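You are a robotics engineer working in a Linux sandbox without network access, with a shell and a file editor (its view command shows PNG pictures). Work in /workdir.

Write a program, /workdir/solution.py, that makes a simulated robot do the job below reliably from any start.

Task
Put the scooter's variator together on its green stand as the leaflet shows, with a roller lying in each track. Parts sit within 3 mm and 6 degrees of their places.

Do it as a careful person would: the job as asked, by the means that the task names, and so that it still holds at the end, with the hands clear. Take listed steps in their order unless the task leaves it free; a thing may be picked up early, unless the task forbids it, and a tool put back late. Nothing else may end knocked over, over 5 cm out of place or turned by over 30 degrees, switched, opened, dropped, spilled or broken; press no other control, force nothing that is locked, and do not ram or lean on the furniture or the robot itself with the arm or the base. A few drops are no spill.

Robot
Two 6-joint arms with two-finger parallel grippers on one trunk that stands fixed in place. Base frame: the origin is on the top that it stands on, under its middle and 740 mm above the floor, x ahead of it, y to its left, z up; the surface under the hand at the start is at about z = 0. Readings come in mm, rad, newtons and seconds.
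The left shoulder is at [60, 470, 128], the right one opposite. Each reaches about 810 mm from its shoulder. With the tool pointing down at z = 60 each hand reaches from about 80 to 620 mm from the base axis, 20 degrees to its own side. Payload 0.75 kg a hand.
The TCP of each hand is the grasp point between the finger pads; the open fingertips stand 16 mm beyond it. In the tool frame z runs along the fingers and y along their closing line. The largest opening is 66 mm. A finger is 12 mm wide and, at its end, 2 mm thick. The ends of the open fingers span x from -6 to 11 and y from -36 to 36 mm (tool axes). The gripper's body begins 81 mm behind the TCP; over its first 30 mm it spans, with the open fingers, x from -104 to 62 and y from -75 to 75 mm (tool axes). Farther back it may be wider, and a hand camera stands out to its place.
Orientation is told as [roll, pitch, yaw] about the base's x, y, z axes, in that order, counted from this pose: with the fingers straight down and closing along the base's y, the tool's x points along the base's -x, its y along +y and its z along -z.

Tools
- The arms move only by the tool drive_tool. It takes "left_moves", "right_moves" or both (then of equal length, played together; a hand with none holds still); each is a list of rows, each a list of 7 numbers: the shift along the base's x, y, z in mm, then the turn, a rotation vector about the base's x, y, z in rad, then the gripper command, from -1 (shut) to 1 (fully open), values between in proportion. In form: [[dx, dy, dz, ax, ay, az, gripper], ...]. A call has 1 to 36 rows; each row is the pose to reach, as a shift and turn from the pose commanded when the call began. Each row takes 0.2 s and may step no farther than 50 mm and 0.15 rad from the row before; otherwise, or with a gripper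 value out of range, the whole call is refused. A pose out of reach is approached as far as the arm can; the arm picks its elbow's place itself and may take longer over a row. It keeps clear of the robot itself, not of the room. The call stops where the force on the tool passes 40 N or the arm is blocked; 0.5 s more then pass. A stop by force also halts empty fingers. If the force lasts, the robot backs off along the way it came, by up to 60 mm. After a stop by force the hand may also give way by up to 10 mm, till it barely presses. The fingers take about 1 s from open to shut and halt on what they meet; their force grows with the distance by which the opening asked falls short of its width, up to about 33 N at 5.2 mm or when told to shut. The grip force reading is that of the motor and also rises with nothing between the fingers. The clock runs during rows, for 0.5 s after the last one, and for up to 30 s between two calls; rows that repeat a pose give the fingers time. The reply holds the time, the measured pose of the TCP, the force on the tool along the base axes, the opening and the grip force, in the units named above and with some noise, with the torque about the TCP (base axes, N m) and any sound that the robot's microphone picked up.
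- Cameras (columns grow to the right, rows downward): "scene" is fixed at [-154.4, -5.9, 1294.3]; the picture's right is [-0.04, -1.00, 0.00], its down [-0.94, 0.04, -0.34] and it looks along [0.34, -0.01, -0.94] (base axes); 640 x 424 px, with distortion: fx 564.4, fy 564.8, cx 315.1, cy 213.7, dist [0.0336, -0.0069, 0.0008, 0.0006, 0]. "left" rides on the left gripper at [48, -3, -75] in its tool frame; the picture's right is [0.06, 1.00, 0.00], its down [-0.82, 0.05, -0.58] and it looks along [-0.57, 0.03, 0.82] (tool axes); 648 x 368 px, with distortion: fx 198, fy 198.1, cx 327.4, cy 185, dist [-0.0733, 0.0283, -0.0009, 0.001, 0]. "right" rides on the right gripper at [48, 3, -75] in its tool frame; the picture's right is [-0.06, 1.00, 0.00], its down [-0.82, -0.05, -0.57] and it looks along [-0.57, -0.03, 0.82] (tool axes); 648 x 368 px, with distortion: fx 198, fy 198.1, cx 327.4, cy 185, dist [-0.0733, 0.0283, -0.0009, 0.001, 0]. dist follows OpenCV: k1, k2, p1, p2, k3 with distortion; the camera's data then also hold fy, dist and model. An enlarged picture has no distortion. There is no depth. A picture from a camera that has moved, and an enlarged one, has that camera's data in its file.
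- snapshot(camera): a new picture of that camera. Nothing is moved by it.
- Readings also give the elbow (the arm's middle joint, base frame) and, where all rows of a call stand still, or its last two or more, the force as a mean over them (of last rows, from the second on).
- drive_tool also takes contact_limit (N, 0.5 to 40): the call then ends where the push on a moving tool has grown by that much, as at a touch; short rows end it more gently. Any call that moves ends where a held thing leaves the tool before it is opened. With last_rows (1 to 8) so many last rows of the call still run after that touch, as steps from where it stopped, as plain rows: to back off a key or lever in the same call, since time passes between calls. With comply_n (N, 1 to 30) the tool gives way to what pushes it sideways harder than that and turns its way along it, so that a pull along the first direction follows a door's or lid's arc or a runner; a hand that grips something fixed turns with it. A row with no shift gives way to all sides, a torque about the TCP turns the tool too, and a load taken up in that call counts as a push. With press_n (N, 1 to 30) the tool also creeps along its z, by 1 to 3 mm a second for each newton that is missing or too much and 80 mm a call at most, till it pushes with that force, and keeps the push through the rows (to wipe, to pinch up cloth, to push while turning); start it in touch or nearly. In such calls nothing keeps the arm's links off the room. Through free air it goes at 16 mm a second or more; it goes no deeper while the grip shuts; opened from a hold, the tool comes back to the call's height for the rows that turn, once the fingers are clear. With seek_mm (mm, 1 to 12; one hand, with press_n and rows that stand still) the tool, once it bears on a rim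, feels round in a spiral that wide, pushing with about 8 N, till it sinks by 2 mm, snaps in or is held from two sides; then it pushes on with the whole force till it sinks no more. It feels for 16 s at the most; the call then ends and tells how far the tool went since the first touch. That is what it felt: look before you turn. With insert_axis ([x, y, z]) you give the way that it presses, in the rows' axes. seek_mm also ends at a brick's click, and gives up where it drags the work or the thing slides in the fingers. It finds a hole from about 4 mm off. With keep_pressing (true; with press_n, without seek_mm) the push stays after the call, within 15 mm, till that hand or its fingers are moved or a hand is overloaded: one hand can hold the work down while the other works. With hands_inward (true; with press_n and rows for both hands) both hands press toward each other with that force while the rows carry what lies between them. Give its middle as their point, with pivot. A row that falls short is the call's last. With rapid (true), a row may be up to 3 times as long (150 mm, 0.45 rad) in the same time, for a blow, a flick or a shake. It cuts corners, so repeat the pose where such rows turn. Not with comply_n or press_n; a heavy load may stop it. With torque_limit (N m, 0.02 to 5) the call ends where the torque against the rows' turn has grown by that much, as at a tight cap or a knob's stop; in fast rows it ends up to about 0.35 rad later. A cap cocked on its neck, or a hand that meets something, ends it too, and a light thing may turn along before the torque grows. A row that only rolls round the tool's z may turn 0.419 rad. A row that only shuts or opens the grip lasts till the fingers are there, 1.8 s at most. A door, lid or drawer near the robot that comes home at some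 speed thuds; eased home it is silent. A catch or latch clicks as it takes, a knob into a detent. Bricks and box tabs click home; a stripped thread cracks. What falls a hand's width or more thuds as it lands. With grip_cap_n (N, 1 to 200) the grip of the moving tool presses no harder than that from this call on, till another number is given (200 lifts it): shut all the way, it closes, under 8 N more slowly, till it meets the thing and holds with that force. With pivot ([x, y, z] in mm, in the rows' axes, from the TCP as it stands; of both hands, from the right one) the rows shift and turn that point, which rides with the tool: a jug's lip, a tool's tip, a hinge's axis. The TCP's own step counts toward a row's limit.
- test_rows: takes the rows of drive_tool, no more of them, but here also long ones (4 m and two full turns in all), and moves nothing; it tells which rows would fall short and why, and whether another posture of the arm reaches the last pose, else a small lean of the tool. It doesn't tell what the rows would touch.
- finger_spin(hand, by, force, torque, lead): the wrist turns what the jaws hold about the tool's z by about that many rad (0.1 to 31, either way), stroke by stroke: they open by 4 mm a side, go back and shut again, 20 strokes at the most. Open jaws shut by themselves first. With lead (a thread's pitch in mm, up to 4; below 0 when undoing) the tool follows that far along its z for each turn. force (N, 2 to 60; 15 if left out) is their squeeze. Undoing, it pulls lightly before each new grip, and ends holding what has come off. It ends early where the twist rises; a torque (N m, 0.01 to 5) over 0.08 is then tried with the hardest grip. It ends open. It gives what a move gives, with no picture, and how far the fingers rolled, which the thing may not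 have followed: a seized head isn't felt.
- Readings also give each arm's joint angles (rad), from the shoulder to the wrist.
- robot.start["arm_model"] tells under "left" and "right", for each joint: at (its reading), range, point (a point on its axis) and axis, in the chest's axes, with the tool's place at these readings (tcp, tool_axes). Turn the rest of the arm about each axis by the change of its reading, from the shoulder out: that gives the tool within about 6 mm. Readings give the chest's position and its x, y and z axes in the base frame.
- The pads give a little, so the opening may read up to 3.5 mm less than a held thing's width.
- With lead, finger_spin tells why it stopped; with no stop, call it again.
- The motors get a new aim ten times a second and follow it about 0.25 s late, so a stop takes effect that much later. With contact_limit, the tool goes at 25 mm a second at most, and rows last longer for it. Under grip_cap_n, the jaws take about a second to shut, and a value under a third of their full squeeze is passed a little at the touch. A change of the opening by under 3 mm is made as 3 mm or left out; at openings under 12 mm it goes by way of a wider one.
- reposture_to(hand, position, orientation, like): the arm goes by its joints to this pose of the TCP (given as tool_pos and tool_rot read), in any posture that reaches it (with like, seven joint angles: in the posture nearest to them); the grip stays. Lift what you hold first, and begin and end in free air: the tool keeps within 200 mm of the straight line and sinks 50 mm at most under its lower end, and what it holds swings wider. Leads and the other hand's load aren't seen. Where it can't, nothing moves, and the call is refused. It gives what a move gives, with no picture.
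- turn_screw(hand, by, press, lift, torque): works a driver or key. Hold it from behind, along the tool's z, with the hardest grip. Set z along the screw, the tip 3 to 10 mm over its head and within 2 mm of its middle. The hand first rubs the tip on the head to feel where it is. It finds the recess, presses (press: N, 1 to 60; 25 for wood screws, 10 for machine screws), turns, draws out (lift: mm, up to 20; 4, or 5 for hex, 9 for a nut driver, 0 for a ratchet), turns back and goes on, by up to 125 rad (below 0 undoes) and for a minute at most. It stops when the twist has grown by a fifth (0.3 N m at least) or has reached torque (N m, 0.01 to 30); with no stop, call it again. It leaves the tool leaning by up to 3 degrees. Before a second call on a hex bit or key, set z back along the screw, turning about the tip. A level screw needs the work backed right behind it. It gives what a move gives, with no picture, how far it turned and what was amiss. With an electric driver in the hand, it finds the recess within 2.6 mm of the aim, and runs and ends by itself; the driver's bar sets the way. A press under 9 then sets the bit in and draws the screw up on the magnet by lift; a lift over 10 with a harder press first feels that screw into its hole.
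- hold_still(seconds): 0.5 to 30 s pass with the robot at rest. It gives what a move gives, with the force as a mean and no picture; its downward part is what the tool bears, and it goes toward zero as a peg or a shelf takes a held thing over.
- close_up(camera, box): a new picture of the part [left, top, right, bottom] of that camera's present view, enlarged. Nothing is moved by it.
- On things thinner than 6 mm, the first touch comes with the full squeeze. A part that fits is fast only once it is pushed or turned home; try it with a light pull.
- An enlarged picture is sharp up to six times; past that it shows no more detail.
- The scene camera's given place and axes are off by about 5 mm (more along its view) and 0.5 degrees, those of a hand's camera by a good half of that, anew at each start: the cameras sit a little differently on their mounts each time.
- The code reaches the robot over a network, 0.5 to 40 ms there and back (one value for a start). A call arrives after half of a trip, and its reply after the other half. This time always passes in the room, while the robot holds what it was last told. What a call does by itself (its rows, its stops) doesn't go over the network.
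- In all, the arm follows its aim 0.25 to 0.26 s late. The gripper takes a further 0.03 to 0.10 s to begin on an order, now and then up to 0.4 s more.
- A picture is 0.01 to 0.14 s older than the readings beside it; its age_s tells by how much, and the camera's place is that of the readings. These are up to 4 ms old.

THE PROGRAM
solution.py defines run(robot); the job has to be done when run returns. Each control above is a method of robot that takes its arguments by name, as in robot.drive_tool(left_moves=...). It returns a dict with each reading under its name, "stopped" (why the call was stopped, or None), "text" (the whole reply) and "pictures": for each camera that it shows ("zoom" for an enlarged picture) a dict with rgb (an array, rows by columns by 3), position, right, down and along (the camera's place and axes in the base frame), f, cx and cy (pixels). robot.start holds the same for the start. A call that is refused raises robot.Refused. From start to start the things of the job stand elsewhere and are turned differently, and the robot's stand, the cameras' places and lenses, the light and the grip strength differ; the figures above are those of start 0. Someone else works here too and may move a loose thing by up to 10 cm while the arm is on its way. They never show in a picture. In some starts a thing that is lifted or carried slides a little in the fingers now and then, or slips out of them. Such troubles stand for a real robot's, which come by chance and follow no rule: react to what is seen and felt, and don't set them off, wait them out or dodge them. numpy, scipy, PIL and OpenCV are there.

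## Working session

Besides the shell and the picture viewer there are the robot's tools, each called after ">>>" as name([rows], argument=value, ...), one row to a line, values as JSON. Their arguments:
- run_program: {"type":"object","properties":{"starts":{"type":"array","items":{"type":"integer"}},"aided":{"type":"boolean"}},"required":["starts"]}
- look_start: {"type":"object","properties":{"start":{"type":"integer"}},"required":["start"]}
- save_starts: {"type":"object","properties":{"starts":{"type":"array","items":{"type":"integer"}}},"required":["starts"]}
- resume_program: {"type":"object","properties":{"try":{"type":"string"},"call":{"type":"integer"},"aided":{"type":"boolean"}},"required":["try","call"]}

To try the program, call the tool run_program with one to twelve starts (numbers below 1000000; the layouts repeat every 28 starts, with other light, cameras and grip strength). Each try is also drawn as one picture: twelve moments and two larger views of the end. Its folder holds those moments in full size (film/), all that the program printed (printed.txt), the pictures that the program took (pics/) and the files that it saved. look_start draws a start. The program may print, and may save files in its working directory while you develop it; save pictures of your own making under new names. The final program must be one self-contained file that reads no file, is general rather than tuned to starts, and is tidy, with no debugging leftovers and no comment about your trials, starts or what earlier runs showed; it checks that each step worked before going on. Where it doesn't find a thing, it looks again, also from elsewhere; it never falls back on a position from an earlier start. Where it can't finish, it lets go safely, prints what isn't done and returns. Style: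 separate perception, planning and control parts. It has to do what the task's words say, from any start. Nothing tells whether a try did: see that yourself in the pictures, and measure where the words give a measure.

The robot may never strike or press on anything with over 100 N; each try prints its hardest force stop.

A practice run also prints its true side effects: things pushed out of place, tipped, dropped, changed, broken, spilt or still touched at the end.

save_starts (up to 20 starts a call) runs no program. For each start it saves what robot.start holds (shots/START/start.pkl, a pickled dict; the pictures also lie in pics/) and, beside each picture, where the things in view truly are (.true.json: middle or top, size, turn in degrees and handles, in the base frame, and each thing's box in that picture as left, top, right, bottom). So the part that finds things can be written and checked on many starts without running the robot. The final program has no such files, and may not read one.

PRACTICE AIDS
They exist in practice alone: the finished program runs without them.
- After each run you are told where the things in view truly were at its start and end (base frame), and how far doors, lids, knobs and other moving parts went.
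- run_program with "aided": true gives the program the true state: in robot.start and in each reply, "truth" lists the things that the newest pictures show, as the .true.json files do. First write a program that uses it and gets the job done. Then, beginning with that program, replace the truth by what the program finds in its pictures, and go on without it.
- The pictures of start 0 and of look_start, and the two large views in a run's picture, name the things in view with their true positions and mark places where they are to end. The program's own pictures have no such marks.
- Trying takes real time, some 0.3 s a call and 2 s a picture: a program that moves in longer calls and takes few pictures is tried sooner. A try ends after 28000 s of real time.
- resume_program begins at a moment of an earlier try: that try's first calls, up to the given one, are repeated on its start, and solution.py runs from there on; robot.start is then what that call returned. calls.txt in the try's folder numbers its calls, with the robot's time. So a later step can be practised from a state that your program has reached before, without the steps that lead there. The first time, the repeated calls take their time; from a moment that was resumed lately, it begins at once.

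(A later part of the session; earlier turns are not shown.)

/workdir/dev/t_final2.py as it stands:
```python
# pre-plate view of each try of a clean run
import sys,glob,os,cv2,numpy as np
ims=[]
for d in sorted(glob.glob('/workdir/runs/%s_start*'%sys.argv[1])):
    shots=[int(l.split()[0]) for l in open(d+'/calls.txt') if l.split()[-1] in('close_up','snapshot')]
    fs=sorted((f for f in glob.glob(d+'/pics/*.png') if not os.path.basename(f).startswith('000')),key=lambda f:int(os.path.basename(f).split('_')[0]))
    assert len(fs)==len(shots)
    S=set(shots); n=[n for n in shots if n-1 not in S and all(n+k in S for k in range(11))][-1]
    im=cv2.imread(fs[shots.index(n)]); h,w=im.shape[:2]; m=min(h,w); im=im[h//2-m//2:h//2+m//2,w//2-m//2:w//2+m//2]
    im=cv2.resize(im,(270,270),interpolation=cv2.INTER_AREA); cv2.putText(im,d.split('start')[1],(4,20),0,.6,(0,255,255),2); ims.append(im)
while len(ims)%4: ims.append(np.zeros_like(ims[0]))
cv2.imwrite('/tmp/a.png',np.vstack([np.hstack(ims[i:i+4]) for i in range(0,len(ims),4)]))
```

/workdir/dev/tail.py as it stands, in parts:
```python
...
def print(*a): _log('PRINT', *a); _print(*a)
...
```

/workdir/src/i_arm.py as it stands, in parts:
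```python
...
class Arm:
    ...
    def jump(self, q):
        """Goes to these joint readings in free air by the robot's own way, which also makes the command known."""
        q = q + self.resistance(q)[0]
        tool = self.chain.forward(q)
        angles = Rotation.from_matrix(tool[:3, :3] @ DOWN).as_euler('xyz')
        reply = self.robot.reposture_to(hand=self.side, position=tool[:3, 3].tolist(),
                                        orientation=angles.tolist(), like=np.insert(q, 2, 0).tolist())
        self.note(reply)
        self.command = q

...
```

View /tmp/a.png

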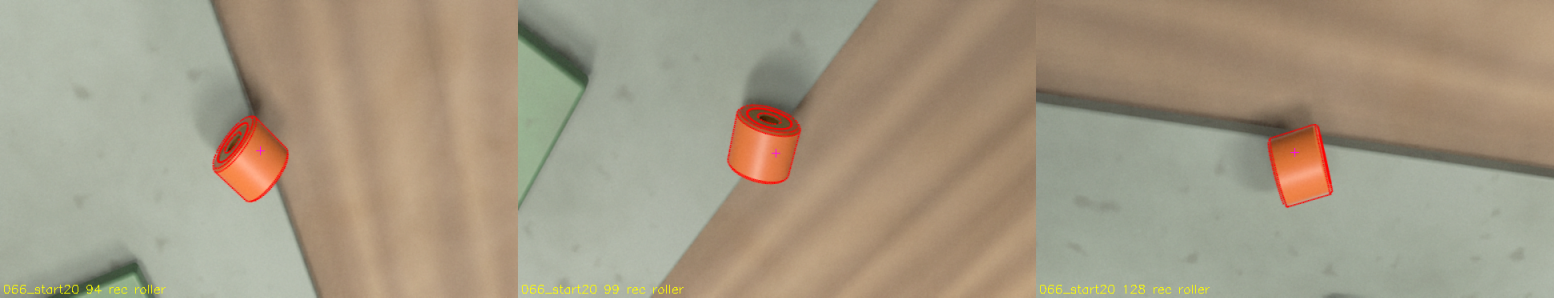

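>>> run_program(starts=[358,359,360,362,363,364,365,366,367,368,369,370])

```text
start 358: the program ran to its end; ended at 518 s after 385 calls; force stops 0; side effects: none; picture: runs/067_start358/film.png
truly, at the start (base frame, mm): pulley boss middle [170.0, -96.0, 11.0], turned 90.0 degrees; roller weight middle [124.0, -288.0, 9.0], turned 165.0 degrees; roller weight middle [277.0, -5.0, 18.0], turned -9.0 degrees; roller weight middle [177.0, 101.0, 9.0], turned 8.0 degrees; roller weight middle [214.0, -145.0, 18.0], turned 152.0 degrees; roller weight middle [234.0, -291.0, 18.0], turned 158.0 degrees; roller weight middle [309.0, 98.0, 18.0], turned 88.0 degrees; slide piece middle [439.0, -160.0, 17.0], turned 1.0 degrees; slide piece middle [423.0, 37.0, 17.0], turned -132.0 degrees; slide piece middle [387.0, 187.0, 8.0], turned -100.0 degrees; ramp plate middle [310.0, -395.0, 23.0], turned -90.0 degrees; thrust collar middle [439.0, -297.0, 13.0], turned -176.0 degrees; variator pulley middle [325.0, -180.0, 47.0], turned -90.0 degrees; variator job board middle [340.0, -180.0, 15.0], turned -90.0 degrees; leaflet middle [607.0, -116.0, 133.0], turned -86.0 degrees
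truly, at the end (base frame, mm): pulley boss middle [325.0, -180.0, 44.0], turned 85.0 degrees; roller weight middle [300.0, -180.0, 54.0], turned 0.0 degrees; roller weight middle [313.0, -202.0, 54.0], turned -119.0 degrees; roller weight middle [313.0, -158.0, 54.0], turned 120.0 degrees; roller weight middle [337.0, -159.0, 54.0], turned -120.0 degrees; roller weight middle [337.0, -202.0, 54.0], turned 119.0 degrees; slide piece middle [355.0, -162.0, 62.0], turned 30.0 degrees; slide piece middle [294.0, -162.0, 62.0], turned 149.0 degrees; slide piece middle [325.0, -215.0, 62.0], turned -90.0 degrees; ramp plate middle [325.0, -179.0, 69.0], turned -90.0 degrees; thrust collar middle [325.0, -180.0, 78.0], turned -145.0 degrees; variator pulley middle [325.0, -180.0, 47.0], turned -90.0 degrees; variator job board middle [340.0, -180.0, 15.0], turned -90.0 degrees; yellow cloth middle [304.0, -678.0, 20.0], its own corners [[371.0, -580.0, 1.0], [299.0, -641.0, 1.0], [166.0, -679.0, 1.0], [406.0, -753.0, 1.0]], 32% lying open; leaflet middle [607.0, -116.0, 133.0], turned -86.0 degrees
The variator is put together.

start 359: the program ran to its end; ended at 673 s after 433 calls; force stops 0; side effects: none; picture: runs/067_start359/film.png
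truly, at the start (base frame, mm): pulley boss middle [179.0, -210.0, 11.0], turned 90.0 degrees; roller weight middle [123.0, 15.0, 9.0], turned -72.0 degrees; roller weight middle [129.0, -81.0, 9.0], turned -33.0 degrees; roller weight middle [183.0, 175.0, 7.0], turned 114.0 degrees; roller weight middle [217.0, -75.0, 18.0], turned 170.0 degrees; roller weight middle [162.0, 60.0, 9.0], turned 38.0 degrees; roller weight middle [291.0, 174.0, 18.0], turned -180.0 degrees; slide piece middle [430.0, -199.0, 17.0], turned 20.0 degrees; slide piece middle [404.0, 85.0, 17.0], turned -91.0 degrees; slide piece middle [467.0, 207.0, 17.0], turned -32.0 degrees; ramp plate middle [310.0, -295.0, 23.0], turned -90.0 degrees; thrust collar middle [441.0, -24.0, 13.0], turned -13.0 degrees; variator pulley middle [325.0, -80.0, 47.0], turned -90.0 degrees; variator job board middle [340.0, -80.0, 15.0], turned -90.0 degrees; leaflet middle [609.0, -14.0, 133.0], turned -89.0 degrees
truly, at the end (base frame, mm): pulley boss middle [325.0, -80.0, 44.0], turned -38.0 degrees; roller weight middle [312.0, -59.0, 54.0], turned -60.0 degrees; roller weight middle [313.0, -102.0, 54.0], turned 59.0 degrees; roller weight middle [336.0, -59.0, 54.0], turned -120.0 degrees; roller weight middle [301.0, -80.0, 54.0], turned 0.0 degrees; roller weight middle [338.0, -101.0, 54.0], turned -60.0 degrees; slide piece middle [356.0, -62.0, 62.0], turned 30.0 degrees; slide piece middle [294.0, -62.0, 62.0], turned 150.0 degrees; slide piece middle [325.0, -115.0, 62.0], turned -90.0 degrees; ramp plate middle [325.0, -80.0, 69.0], turned -90.0 degrees; thrust collar middle [325.0, -80.0, 78.0], turned -5.0 degrees; yellow cloth middle [304.0, -577.0, 20.0], its own corners [[372.0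, -480.0, 1.0], [299.0, -541.0, 1.0], [166.0, -579.0, 1.0], [406.0, -653.0, 1.0]], 32% lying open; variator pulley middle [325.0, -80.0, 47.0], turned -90.0 degrees; variator job board middle [340.0, -80.0, 15.0], turned -90.0 degrees
Setback: a boss is not where it was
The variator is put together.

start 360: the program ran to its end; ended at 530 s after 384 calls; force stops 0; side effects: none; picture: runs/067_start360/film.png
truly, at the start (base frame, mm): pulley boss middle [224.0, -55.0, 28.0], turned -77.0 degrees; roller weight middle [143.0, -19.0, 9.0], turned 160.0 degrees; roller weight middle [173.0, -189.0, 9.0], turned 70.0 degrees; roller weight middle [345.0, 84.0, 18.0], turned -76.0 degrees; roller weight middle [131.0, -281.0, 9.0], turned -174.0 degrees; roller weight middle [170.0, -69.0, 9.0], turned 33.0 degrees; roller weight middle [215.0, 93.0, 18.0], turned -146.0 degrees; slide piece middle [447.0, -243.0, 17.0], turned -130.0 degrees; slide piece middle [518.0, 80.0, 8.0], turned 139.0 degrees; slide piece middle [477.0, 177.0, 8.0], turned -99.0 degrees; ramp plate middle [310.0, -395.0, 23.0], turned -90.0 degrees; thrust collar middle [369.0, -39.0, 13.0], turned -148.0 degrees; variator pulley middle [325.0, -180.0, 47.0], turned -90.0 degrees; variator job board middle [340.0, -180.0, 15.0], turned -90.0 degrees; leaflet middle [613.0, -238.0, 133.0], turned -94.0 degrees
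truly, at the end (base frame, mm): pulley boss middle [325.0, -180.0, 44.0], turned -110.0 degrees; roller weight middle [300.0, -180.0, 54.0], turned 0.0 degrees; roller weight middle [337.0, -159.0, 54.0], turned 60.0 degrees; roller weight middle [338.0, -202.0, 54.0], turned -60.0 degrees; roller weight middle [312.0, -158.0, 54.0], turned 120.0 degrees; roller weight middle [313.0, -201.0, 54.0], turned -120.0 degrees; slide piece middle [356.0, -162.0, 62.0], turned 30.0 degrees; slide piece middle [295.0, -162.0, 62.0], turned 150.0 degrees; slide piece middle [325.0, -216.0, 62.0], turned -90.0 degrees; ramp plate middle [325.0, -180.0, 69.0], turned -90.0 degrees; thrust collar middle [325.0, -180.0, 78.0], turned -151.0 degrees; variator pulley middle [325.0, -180.0, 47.0], turned -90.0 degrees; variator job board middle [340.0, -180.0, 15.0], turned -90.0 degrees; yellow cloth middle [304.0, -678.0, 20.0], its own corners [[371.0, -580.0, 1.0], [299.0, -641.0, 1.0], [166.0, -679.0, 1.0], [406.0, -753.0, 1.0]], 32% lying open; leaflet middle [613.0, -238.0, 133.0], turned -94.0 degrees
Setback: the fingers do not get round a roller
The variator is put together.

start 362: the program ran to its end; ended at 618 s after 416 calls; force stops 0; side effects: none; picture: runs/067_start362/film.png
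truly, at the start (base frame, mm): pulley boss middle [155.0, -168.0, 19.0], turned -52.0 degrees; roller weight middle [303.0, -232.0, 18.0], turned 28.0 degrees; roller weight middle [179.0, -138.0, 7.0], turned 49.0 degrees; roller weight middle [223.0, 158.0, 18.0], turned 103.0 degrees; roller weight middle [210.0, 51.0, 18.0], turned 48.0 degrees; roller weight middle [312.0, -3.0, 20.0], turned 30.0 degrees; roller weight middle [251.0, 189.0, 9.0], turned 176.0 degrees; slide piece middle [422.0, -141.0, 17.0], turned -107.0 degrees; slide piece middle [473.0, 159.0, 17.0], turned -171.0 degrees; slide piece middle [415.0, 124.0, 17.0], turned 167.0 degrees; ramp plate middle [310.0, -345.0, 23.0], turned -90.0 degrees; thrust collar middle [430.0, -308.0, 13.0], turned 70.0 degrees; variator pulley middle [325.0, -130.0, 47.0], turned -90.0 degrees; variator job board middle [340.0, -130.0, 15.0], turned -90.0 degrees; leaflet middle [615.0, -142.0, 133.0], turned -93.0 degrees
truly, at the end (base frame, mm): roller weight middle [349.0, -130.0, 54.0], turned 0.0 degrees; roller weight middle [336.0, -109.0, 54.0], turned 60.0 degrees; roller weight middle [312.0, -151.0, 54.0], turned 60.0 degrees; roller weight middle [299.0, -130.0, 54.0], turned 0.0 degrees; roller weight middle [312.0, -108.0, 54.0], turned 120.0 degrees; roller weight middle [337.0, -151.0, 54.0], turned -60.0 degrees; slide piece middle [356.0, -112.0, 62.0], turned 30.0 degrees; slide piece middle [325.0, -166.0, 62.0], turned -90.0 degrees; slide piece middle [294.0, -113.0, 62.0], turned 150.0 degrees; ramp plate middle [325.0, -130.0, 69.0], turned -90.0 degrees; thrust collar middle [325.0, -130.0, 78.0], turned 100.0 degrees; yellow cloth middle [304.0, -627.0, 20.0], its own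 corners [[372.0, -530.0, 1.0], [299.0, -591.0, 1.0], [166.0, -629.0, 1.0], [406.0, -703.0, 1.0]], 32% lying open; variator pulley middle [325.0, -130.0, 47.0], turned -90.0 degrees; variator job board middle [340.0, -130.0, 15.0], turned -90.0 degrees; leaflet middle [615.0, -142.0, 133.0], turned -93.0 degrees
The variator is put together.

start 363: the program ran to its end; ended at 774 s after 498 calls; force stops 0; side effects: none; picture: runs/067_start363/film.png
truly, at the start (base frame, mm): pulley boss middle [119.0, -300.0, 10.0], turned 91.0 degrees; roller weight middle [142.0, 72.0, 9.0], turned 16.0 degrees; roller weight middle [61.0, 60.0, 9.0], turned -80.0 degrees; roller weight middle [200.0, 175.0, 18.0], turned -90.0 degrees; roller weight middle [128.0, -101.0, 9.0], turned 24.0 degrees; roller weight middle [159.0, -68.0, 18.0], turned -27.0 degrees; roller weight middle [133.0, 179.0, 7.0], turned -111.0 degrees; slide piece middle [425.0, -218.0, 17.0], turned 33.0 degrees; slide piece middle [353.0, 311.0, 8.0], turned 84.0 degrees; slide piece middle [450.0, 134.0, 6.0], turned 79.0 degrees; ramp plate middle [260.0, -295.0, 23.0], turned -90.0 degrees; thrust collar middle [377.0, -79.0, 13.0], turned 138.0 degrees; variator pulley middle [275.0, -80.0, 47.0], turned -90.0 degrees; variator job board middle [290.0, -80.0, 15.0], turned -90.0 degrees; leaflet middle [558.0, -91.0, 133.0], turned -87.0 degrees
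truly, at the end (base frame, mm): roller weight middle [250.0, -80.0, 54.0], turned 0.0 degrees; roller weight middle [263.0, -58.0, 54.0], turned 120.0 degrees; roller weight middle [288.0, -101.0, 54.0], turned -60.0 degrees; roller weight middle [299.0, -80.0, 54.0], turned 0.0 degrees; roller weight middle [287.0, -59.0, 54.0], turned 60.0 degrees; roller weight middle [263.0, -100.0, 54.0], turned -121.0 degrees; slide piece middle [306.0, -62.0, 62.0], turned 30.0 degrees; slide piece middle [275.0, -115.0, 62.0], turned -90.0 degrees; slide piece middle [245.0, -62.0, 62.0], turned 150.0 degrees; ramp plate middle [275.0, -79.0, 69.0], turned -90.0 degrees; thrust collar middle [275.0, -80.0, 78.0], turned 140.0 degrees; yellow cloth middle [254.0, -577.0, 20.0], its own corners [[322.0, -480.0, 1.0], [249.0, -541.0, 1.0], [116.0, -579.0, 1.0], [356.0, -653.0, 1.0]], 32% lying open; variator pulley middle [275.0, -80.0, 47.0], turned -90.0 degrees; variator job board middle [290.0, -80.0, 15.0], turned -90.0 degrees; leaflet middle [558.0, -91.0, 133.0], turned -87.0 degrees
Setback: a roller is not where it was
The variator is put together.

start 364: the program ran to its end; ended at 692 s after 442 calls; force stops 0; side effects: none; picture: runs/067_start364/film.png
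truly, at the start (base frame, mm): pulley boss middle [300.0, -215.0, 28.0], turned -115.0 degrees; roller weight middle [125.0, -47.0, 9.0], turned -105.0 degrees; roller weight middle [213.0, -59.0, 18.0], turned 28.0 degrees; roller weight middle [228.0, 179.0, 18.0], turned -172.0 degrees; roller weight middle [268.0, 127.0, 18.0], turned 58.0 degrees; roller weight middle [210.0, -126.0, 18.0], turned 79.0 degrees; roller weight middle [331.0, 175.0, 18.0], turned -84.0 degrees; slide piece middle [363.0, 54.0, 17.0], turned -132.0 degrees; slide piece middle [498.0, 144.0, 8.0], turned 158.0 degrees; slide piece middle [460.0, 137.0, 17.0], turned -14.0 degrees; ramp plate middle [310.0, -295.0, 23.0], turned -90.0 degrees; thrust collar middle [453.0, -13.0, 13.0], turned -127.0 degrees; variator pulley middle [325.0, -80.0, 47.0], turned -90.0 degrees; variator job board middle [340.0, -80.0, 15.0], turned -90.0 degrees; leaflet middle [619.0, -114.0, 133.0], turned -92.0 degrees
truly, at the end (base frame, mm): pulley boss middle [325.0, -80.0, 44.0], turned -107.0 degrees; roller weight middle [313.0, -58.0, 54.0], turned 120.0 degrees; roller weight middle [300.0, -80.0, 54.0], turned 180.0 degrees; roller weight middle [312.0, -102.0, 54.0], turned -120.0 degrees; roller weight middle [350.0, -80.0, 54.0], turned -1.0 degrees; roller weight middle [337.0, -101.0, 54.0], turned -60.0 degrees; slide piece middle [356.0, -62.0, 62.0], turned 30.0 degrees; slide piece middle [325.0, -115.0, 62.0], turned -90.0 degrees; slide piece middle [295.0, -62.0, 62.0], turned 150.0 degrees; ramp plate middle [325.0, -80.0, 69.0], turned -90.0 degrees; thrust collar middle [325.0, -80.0, 78.0], turned -134.0 degrees; yellow cloth middle [304.0, -578.0, 20.0], its own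 corners [[371.0, -480.0, 1.0], [299.0, -541.0, 1.0], [166.0, -579.0, 1.0], [406.0, -653.0, 1.0]], 32% lying open; variator pulley middle [325.0, -80.0, 47.0], turned -90.0 degrees; variator job board middle [340.0, -80.0, 15.0], turned -90.0 degrees
Setback: a roller is not where it was
The variator is put together.

start 365: the program ran to its end; ended at 624 s after 436 calls; force stops 0; side effects: none; picture: runs/067_start365/film.png
truly, at the start (base frame, mm): pulley boss middle [136.0, -41.0, 19.0], turned -134.0 degrees; roller weight middle [308.0, -76.0, 18.0], turned -45.0 degrees; roller weight middle [122.0, 36.0, 9.0], turned -18.0 degrees; roller weight middle [331.0, 91.0, 18.0], turned 0.0 degrees; roller weight middle [102.0, -85.0, 9.0], turned -157.0 degrees; roller weight middle [51.0, -103.0, 9.0], turned -172.0 degrees; roller weight middle [290.0, 68.0, 18.0], turned -34.0 degrees; slide piece middle [342.0, -4.0, 17.0], turned 112.0 degrees; slide piece middle [426.0, 105.0, 17.0], turned -126.0 degrees; slide piece middle [458.0, 44.0, 17.0], turned -104.0 degrees; ramp plate middle [310.0, -395.0, 23.0], turned -90.0 degrees; thrust collar middle [464.0, -75.0, 13.0], turned 69.0 degrees; variator pulley middle [325.0, -180.0, 47.0], turned -90.0 degrees; variator job board middle [340.0, -180.0, 15.0], turned -90.0 degrees; leaflet middle [603.0, -186.0, 133.0], turned -91.0 degrees
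truly, at the end (base frame, mm): roller weight middle [313.0, -159.0, 54.0], turned -60.0 degrees; roller weight middle [313.0, -202.0, 54.0], turned -120.0 degrees; roller weight middle [337.0, -201.0, 54.0], turned -60.0 degrees; slide piece middle [355.0, -162.0, 62.0], turned 30.0 degrees; slide piece middle [325.0, -215.0, 62.0], turned -90.0 degrees; slide piece middle [294.0, -162.0, 62.0], turned 150.0 degrees; ramp plate middle [325.0, -179.0, 69.0], turned -91.0 degrees; thrust collar middle [325.0, -180.0, 78.0], turned -5.0 degrees; variator pulley middle [325.0, -180.0, 47.0], turned -90.0 degrees; variator job board middle [340.0, -180.0, 15.0], turned -90.0 degrees; yellow cloth middle [304.0, -677.0, 20.0], its own corners [[372.0, -580.0, 1.0], [300.0, -641.0, 1.0], [166.0, -679.0, 1.0], [406.0, -753.0, 1.0]], 32% lying open; leaflet middle [603.0, -186.0, 133.0], turned -91.0 degrees
Setback: the fingers missed a roller
Setback: a roller is not where it was
Setback: the right arm was stopped: stopped in row 6 (right hand): the held thing left the tool; the commanded pose is now the measured one
The variator is put together.

start 366: the program ran to its end; ended at 653 s after 453 calls; force stops 0; side effects: none; picture: runs/067_start366/film.png
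truly, at the start (base frame, mm): pulley boss middle [247.0, -225.0, 28.0], turned 72.0 degrees; roller weight middle [71.0, 18.0, 9.0], turned 20.0 degrees; roller weight middle [105.0, -125.0, 9.0], turned 68.0 degrees; roller weight middle [225.0, 183.0, 18.0], turned -136.0 degrees; roller weight middle [106.0, 147.0, 9.0], turned 124.0 degrees; roller weight middle [84.0, -68.0, 9.0], turned 67.0 degrees; roller weight middle [188.0, 205.0, 18.0], turned 95.0 degrees; slide piece middle [293.0, 40.0, 17.0], turned 75.0 degrees; slide piece middle [319.0, 135.0, 17.0], turned 61.0 degrees; slide piece middle [413.0, 98.0, 17.0], turned 121.0 degrees; ramp plate middle [260.0, -295.0, 23.0], turned -90.0 degrees; thrust collar middle [385.0, 39.0, 13.0], turned -3.0 degrees; variator pulley middle [275.0, -80.0, 47.0], turned -90.0 degrees; variator job board middle [290.0, -80.0, 15.0], turned -90.0 degrees; leaflet middle [566.0, -54.0, 133.0], turned -91.0 degrees
truly, at the end (base frame, mm): pulley boss middle [275.0, -79.0, 44.0], turned 51.0 degrees; roller weight middle [263.0, -58.0, 54.0], turned 120.0 degrees; roller weight middle [262.0, -101.0, 54.0], turned -120.0 degrees; roller weight middle [287.0, -101.0, 54.0], turned 120.0 degrees; slide piece middle [305.0, -62.0, 62.0], turned 31.0 degrees; slide piece middle [245.0, -62.0, 62.0], turned 151.0 degrees; slide piece middle [276.0, -115.0, 62.0], turned -90.0 degrees; ramp plate middle [275.0, -79.0, 69.0], turned -90.0 degrees; thrust collar middle [275.0, -79.0, 78.0], turned -32.0 degrees; yellow cloth middle [254.0, -577.0, 20.0], its own corners [[322.0, -480.0, 1.0], [249.0, -541.0, 1.0], [116.0, -579.0, 1.0], [356.0, -653.0, 1.0]], 32% lying open; variator pulley middle [275.0, -80.0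, 47.0], turned -90.0 degrees; variator job board middle [290.0, -80.0, 15.0], turned -90.0 degrees
Setback: a boss is not where it was
Setback: the right arm was stopped: stopped in row 3 (right hand): the held thing left the tool; the commanded pose is now the measured one
The variator is put together.

start 367: the program ran to its end; ended at 538 s after 378 calls; force stops 0; side effects: none; picture: runs/067_start367/film.png
truly, at the start (base frame, mm): pulley boss middle [149.0, -111.0, 19.0], turned -71.0 degrees; roller weight middle [282.0, -313.0, 18.0], turned 131.0 degrees; roller weight middle [190.0, -1.0, 9.0], turned -121.0 degrees; roller weight middle [284.0, 82.0, 18.0], turned -153.0 degrees; roller weight middle [226.0, -121.0, 18.0], turned -137.0 degrees; roller weight middle [223.0, -228.0, 18.0], turned 148.0 degrees; roller weight middle [207.0, 86.0, 18.0], turned -60.0 degrees; slide piece middle [440.0, -68.0, 17.0], turned -167.0 degrees; slide piece middle [455.0, 84.0, 17.0], turned 25.0 degrees; slide piece middle [362.0, 99.0, 17.0], turned 42.0 degrees; ramp plate middle [310.0, -395.0, 23.0], turned -90.0 degrees; thrust collar middle [445.0, -103.0, 13.0], turned -5.0 degrees; variator pulley middle [325.0, -180.0, 47.0], turned -90.0 degrees; variator job board middle [340.0, -180.0, 15.0], turned -90.0 degrees; leaflet middle [620.0, -141.0, 133.0], turned -88.0 degrees
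truly, at the end (base frame, mm): roller weight middle [349.0, -180.0, 54.0], turned 180.0 degrees; roller weight middle [300.0, -180.0, 54.0], turned 180.0 degrees; roller weight middle [337.0, -201.0, 54.0], turned -58.0 degrees; roller weight middle [313.0, -158.0, 54.0], turned -60.0 degrees; roller weight middle [336.0, -159.0, 54.0], turned -120.0 degrees; roller weight middle [312.0, -201.0, 54.0], turned -119.0 degrees; slide piece middle [356.0, -162.0, 62.0], turned 30.0 degrees; slide piece middle [325.0, -215.0, 62.0], turned -90.0 degrees; slide piece middle [295.0, -162.0, 62.0], turned 150.0 degrees; ramp plate middle [325.0, -180.0, 69.0], turned -91.0 degrees; thrust collar middle [325.0, -180.0, 78.0], turned -5.0 degrees; variator pulley middle [325.0, -180.0, 47.0], turned -90.0 degrees; variator job board middle [340.0, -180.0, 15.0], turned -90.0 degrees; yellow cloth middle [304.0, -677.0, 20.0], its own corners [[372.0, -580.0, 1.0], [300.0, -641.0, 1.0], [166.0, -679.0, 1.0], [406.0, -753.0, 1.0]], 32% lying open; leaflet middle [620.0, -141.0, 133.0], turned -88.0 degrees
Setback: a roller is not where it was
The variator is put together.

start 368: the program ran to its end; ended at 556 s after 380 calls; force stops 0; side effects: none; picture: runs/067_start368/film.png
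truly, at the start (base frame, mm): pulley boss middle [160.0, -240.0, 19.0], turned 133.0 degrees; roller weight middle [217.0, -319.0, 18.0], turned -115.0 degrees; roller weight middle [158.0, 5.0, 9.0], turned 89.0 degrees; roller weight middle [235.0, 107.0, 18.0], turned -48.0 degrees; roller weight middle [155.0, 51.0, 9.0], turned -112.0 degrees; roller weight middle [110.0, -177.0, 9.0], turned -31.0 degrees; roller weight middle [347.0, 97.0, 18.0], turned -168.0 degrees; slide piece middle [436.0, -140.0, 17.0], turned 82.0 degrees; slide piece middle [458.0, 64.0, 17.0], turned 40.0 degrees; slide piece middle [361.0, 70.0, 17.0], turned -15.0 degrees; ramp plate middle [310.0, -395.0, 23.0], turned -90.0 degrees; thrust collar middle [434.0, -365.0, 13.0], turned -117.0 degrees; variator pulley middle [325.0, -180.0, 47.0], turned -90.0 degrees; variator job board middle [340.0, -180.0, 15.0], turned -90.0 degrees; leaflet middle [605.0, -207.0, 133.0], turned -89.0 degrees
truly, at the end (base frame, mm): roller weight middle [349.0, -181.0, 54.0], turned 180.0 degrees; roller weight middle [312.0, -159.0, 54.0], turned 117.0 degrees; roller weight middle [312.0, -201.0, 54.0], turned -120.0 degrees; roller weight middle [336.0, -201.0, 54.0], turned 120.0 degrees; slide piece middle [355.0, -163.0, 62.0], turned 30.0 degrees; slide piece middle [325.0, -216.0, 62.0], turned -90.0 degrees; slide piece middle [294.0, -162.0, 62.0], turned 150.0 degrees; ramp plate middle [325.0, -180.0, 69.0], turned -91.0 degrees; thrust collar middle [325.0, -180.0, 78.0], turned -82.0 degrees; variator pulley middle [325.0, -180.0, 47.0], turned -90.0 degrees; variator job board middle [340.0, -180.0, 15.0], turned -90.0 degrees; yellow cloth middle [304.0, -677.0, 20.0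], its own corners [[372.0, -580.0, 1.0], [300.0, -641.0, 1.0], [166.0, -679.0, 1.0], [406.0, -753.0, 1.0]], 32% lying open; leaflet middle [605.0, -207.0, 133.0], turned -89.0 degrees
The variator is put together.

start 369: the program ran to its end; ended at 606 s after 411 calls; force stops 0; side effects: none; picture: runs/067_start369/film.png
truly, at the start (base frame, mm): pulley boss middle [207.0, -38.0, 28.0], turned -35.0 degrees; roller weight middle [207.0, -202.0, 18.0], turned 140.0 degrees; roller weight middle [253.0, 37.0, 18.0], turned 136.0 degrees; roller weight middle [355.0, 130.0, 18.0], turned 115.0 degrees; roller weight middle [155.0, -92.0, 9.0], turned -153.0 degrees; roller weight middle [164.0, 17.0, 9.0], turned -146.0 degrees; roller weight middle [173.0, 138.0, 7.0], turned -103.0 degrees; slide piece middle [429.0, -212.0, 17.0], turned 47.0 degrees; slide piece middle [405.0, 96.0, 17.0], turned -104.0 degrees; slide piece middle [358.0, 32.0, 17.0], turned 1.0 degrees; ramp plate middle [310.0, -345.0, 23.0], turned -90.0 degrees; thrust collar middle [420.0, -294.0, 13.0], turned 96.0 degrees; variator pulley middle [325.0, -130.0, 47.0], turned -90.0 degrees; variator job board middle [340.0, -130.0, 15.0], turned -90.0 degrees; leaflet middle [621.0, -134.0, 133.0], turned -87.0 degrees
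truly, at the end (base frame, mm): roller weight middle [301.0, -130.0, 54.0], turned -1.0 degrees; roller weight middle [337.0, -151.0, 54.0], turned 120.0 degrees; roller weight middle [313.0, -108.0, 54.0], turned -59.0 degrees; slide piece middle [356.0, -112.0, 62.0], turned 30.0 degrees; slide piece middle [325.0, -165.0, 62.0], turned -90.0 degrees; slide piece middle [294.0, -112.0, 62.0], turned 150.0 degrees; ramp plate middle [325.0, -129.0, 69.0], turned -90.0 degrees; thrust collar middle [325.0, -130.0, 78.0], turned 119.0 degrees; yellow cloth middle [304.0, -627.0, 20.0], its own corners [[372.0, -530.0, 1.0], [299.0, -591.0, 1.0], [166.0, -629.0, 1.0], [406.0, -703.0, 1.0]], 32% lying open; variator pulley middle [325.0, -130.0, 47.0], turned -90.0 degrees; variator job board middle [340.0, -130.0, 15.0], turned -90.0 degrees; leaflet middle [621.0, -134.0, 133.0], turned -87.0 degrees
The variator is put together.

start 370: the program ran to its end; ended at 570 s after 412 calls; force stops 0; side effects: none; picture: runs/067_start370/film.png
truly, at the start (base frame, mm): pulley boss middle [220.0, -257.0, 28.0], turned -136.0 degrees; roller weight middle [119.0, 12.0, 9.0], turned 92.0 degrees; roller weight middle [216.0, -64.0, 18.0], turned 50.0 degrees; roller weight middle [247.0, 196.0, 18.0], turned 71.0 degrees; roller weight middle [132.0, -152.0, 9.0], turned -113.0 degrees; roller weight middle [269.0, 144.0, 18.0], turned -90.0 degrees; roller weight middle [263.0, 241.0, 9.0], turned -12.0 degrees; slide piece middle [452.0, 26.0, 17.0], turned 17.0 degrees; slide piece middle [467.0, 238.0, 8.0], turned -69.0 degrees; slide piece middle [388.0, 86.0, 17.0], turned -60.0 degrees; ramp plate middle [310.0, -295.0, 23.0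], turned -90.0 degrees; thrust collar middle [404.0, -266.0, 13.0], turned 80.0 degrees; variator pulley middle [325.0, -80.0, 47.0], turned -90.0 degrees; variator job board middle [340.0, -80.0, 15.0], turned -90.0 degrees; leaflet middle [608.0, -33.0, 133.0], turned -86.0 degrees
truly, at the end (base frame, mm): roller weight middle [313.0, -58.0, 54.0], turned 121.0 degrees; roller weight middle [313.0, -101.0, 54.0], turned 60.0 degrees; roller weight middle [301.0, -80.0, 54.0], turned 180.0 degrees; roller weight middle [337.0, -100.0, 54.0], turned -60.0 degrees; slide piece middle [355.0, -62.0, 62.0], turned 30.0 degrees; slide piece middle [325.0, -115.0, 62.0], turned -90.0 degrees; slide piece middle [294.0, -62.0, 62.0], turned 151.0 degrees; ramp plate middle [325.0, -80.0, 69.0], turned -90.0 degrees; thrust collar middle [325.0, -80.0, 78.0], turned 108.0 degrees; yellow cloth middle [304.0, -577.0, 20.0], its own corners [[372.0, -480.0, 1.0], [299.0, -541.0, 1.0], [166.0, -579.0, 1.0], [406.0, -653.0, 1.0]], 32% lying open; variator pulley middle [325.0, -80.0, 47.0], turned -90.0 degrees; variator job board middle [340.0, -80.0, 15.0], turned -90.0 degrees
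The variator is put together.
```

```bash
cd /workdir && (cd dev && python t_final2.py 067); python - <<'E'
import glob,os,cv2,numpy as np
ims=[]
for s in (360,365,366):
    d='/workdir/runs/067_start%d'%s
    L=[l.split() for l in open(d+'/calls.txt')]
    shots=[int(l[0]) for l in L if l[-1] in('close_up','snapshot')]
    fs=sorted((f for f in glob.glob(d+'/pics/*.png') if not os.path.basename(f).startswith('000')),key=lambda f:int(os.path.basename(f).split('_')[0]))
    rep=[int(l[0]) for l in L if l[-1]=='reposture_to' and int(l[0])>5]
    print(s,[(n,L[n-1][1]) for n in rep])
    for n in rep:
        before=max(i for i,k in enumerate(shots) if k<n)
        pair=[]
        for i in (before,before+2):
            im=cv2.imread(fs[i]); h,w=im.shape[:2]; m=min(h,w); im=cv2.resize(im[h//2-m//2:h//2+m//2,w//2-m//2:w//2+m//2],(200,200),interpolation=cv2.INTER_AREA)
            cv2.putText(im,'%d:%d'%(s,shots[i]),(4,16),0,.5,(0,255,255),1); ims.append(im)
while len(ims)%6: ims.append(np.zeros_like(ims[0]))
cv2.imwrite('/tmp/b.png',np.vstack([np.hstack(ims[i:i+6]) for i in range(0,len(ims),6)]))
E
```

```text
360 [(202, '254.6')]
365 [(187, '234.1'), (216, '280.6'), (395, '558.6')]
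366 [(62, '52.9'), (78, '70.3')]
```

View /tmp/a.png

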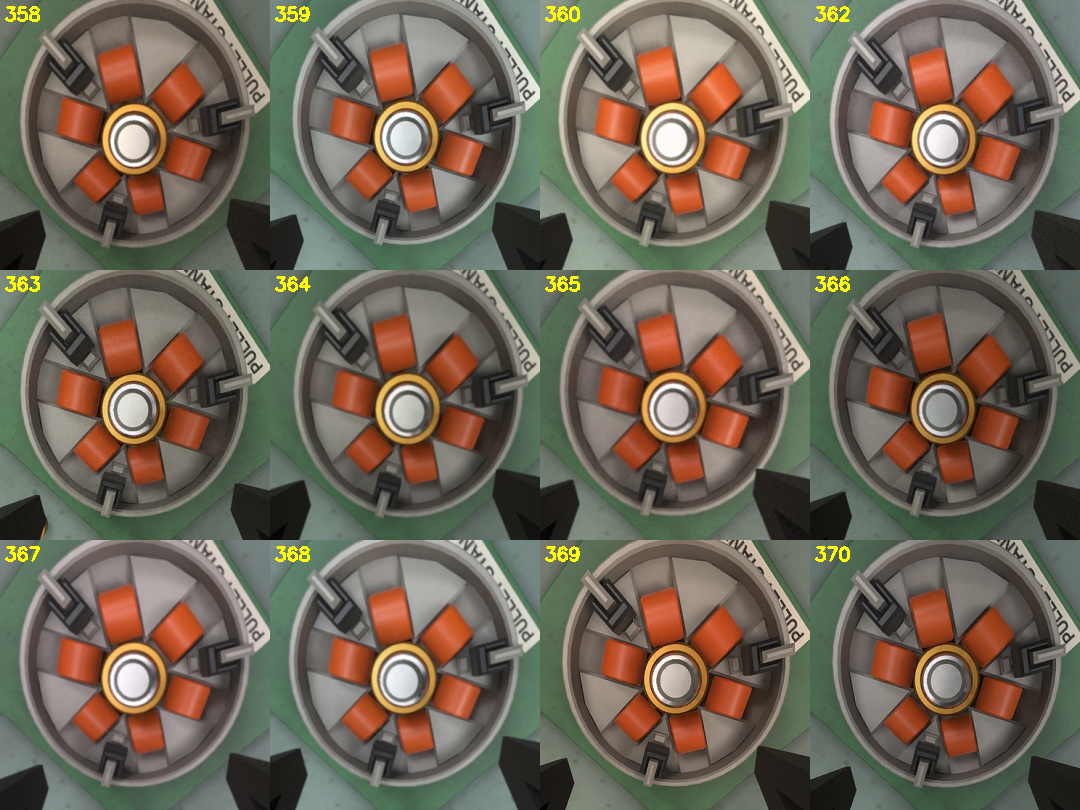

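View /tmp/b.png

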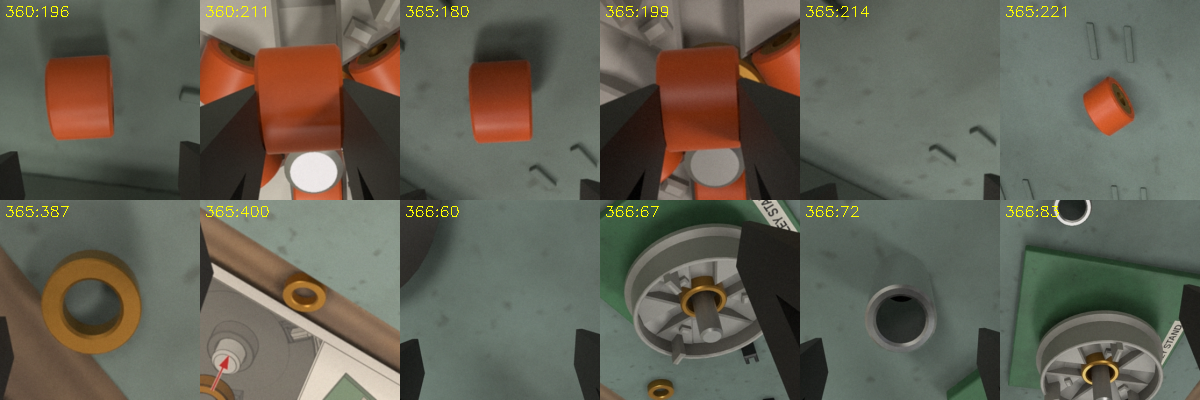

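```bash
cd /workdir && cmp solution.py runs/067_start370/solution.py && cmp solution.py backup/solution_final_067.py && echo "same as tested"; grep -n -i -E "inject|debug|pickle|truth|imwrite|open\(|trial|start [0-9]|run [0-9]|TODO" solution.py; grep -n "print(" solution.py; cat runs/067_start*/printed.txt | cut -c1-60 | sort | uniq -c
```

```text
same as tested
2040:            print('Setback:', trouble)
2074:    print('Not done; still to be fitted: ' + ', '.join(undone) if undone else 'The variator is put together.')
      2 Setback: a boss is not where it was
      4 Setback: a roller is not where it was
      1 Setback: the fingers do not get round a roller
      1 Setback: the fingers missed a roller
      1 Setback: the right arm was stopped: stopped in row 3 (right 
      1 Setback: the right arm was stopped: stopped in row 6 (right 
     12 The variator is put together.
```

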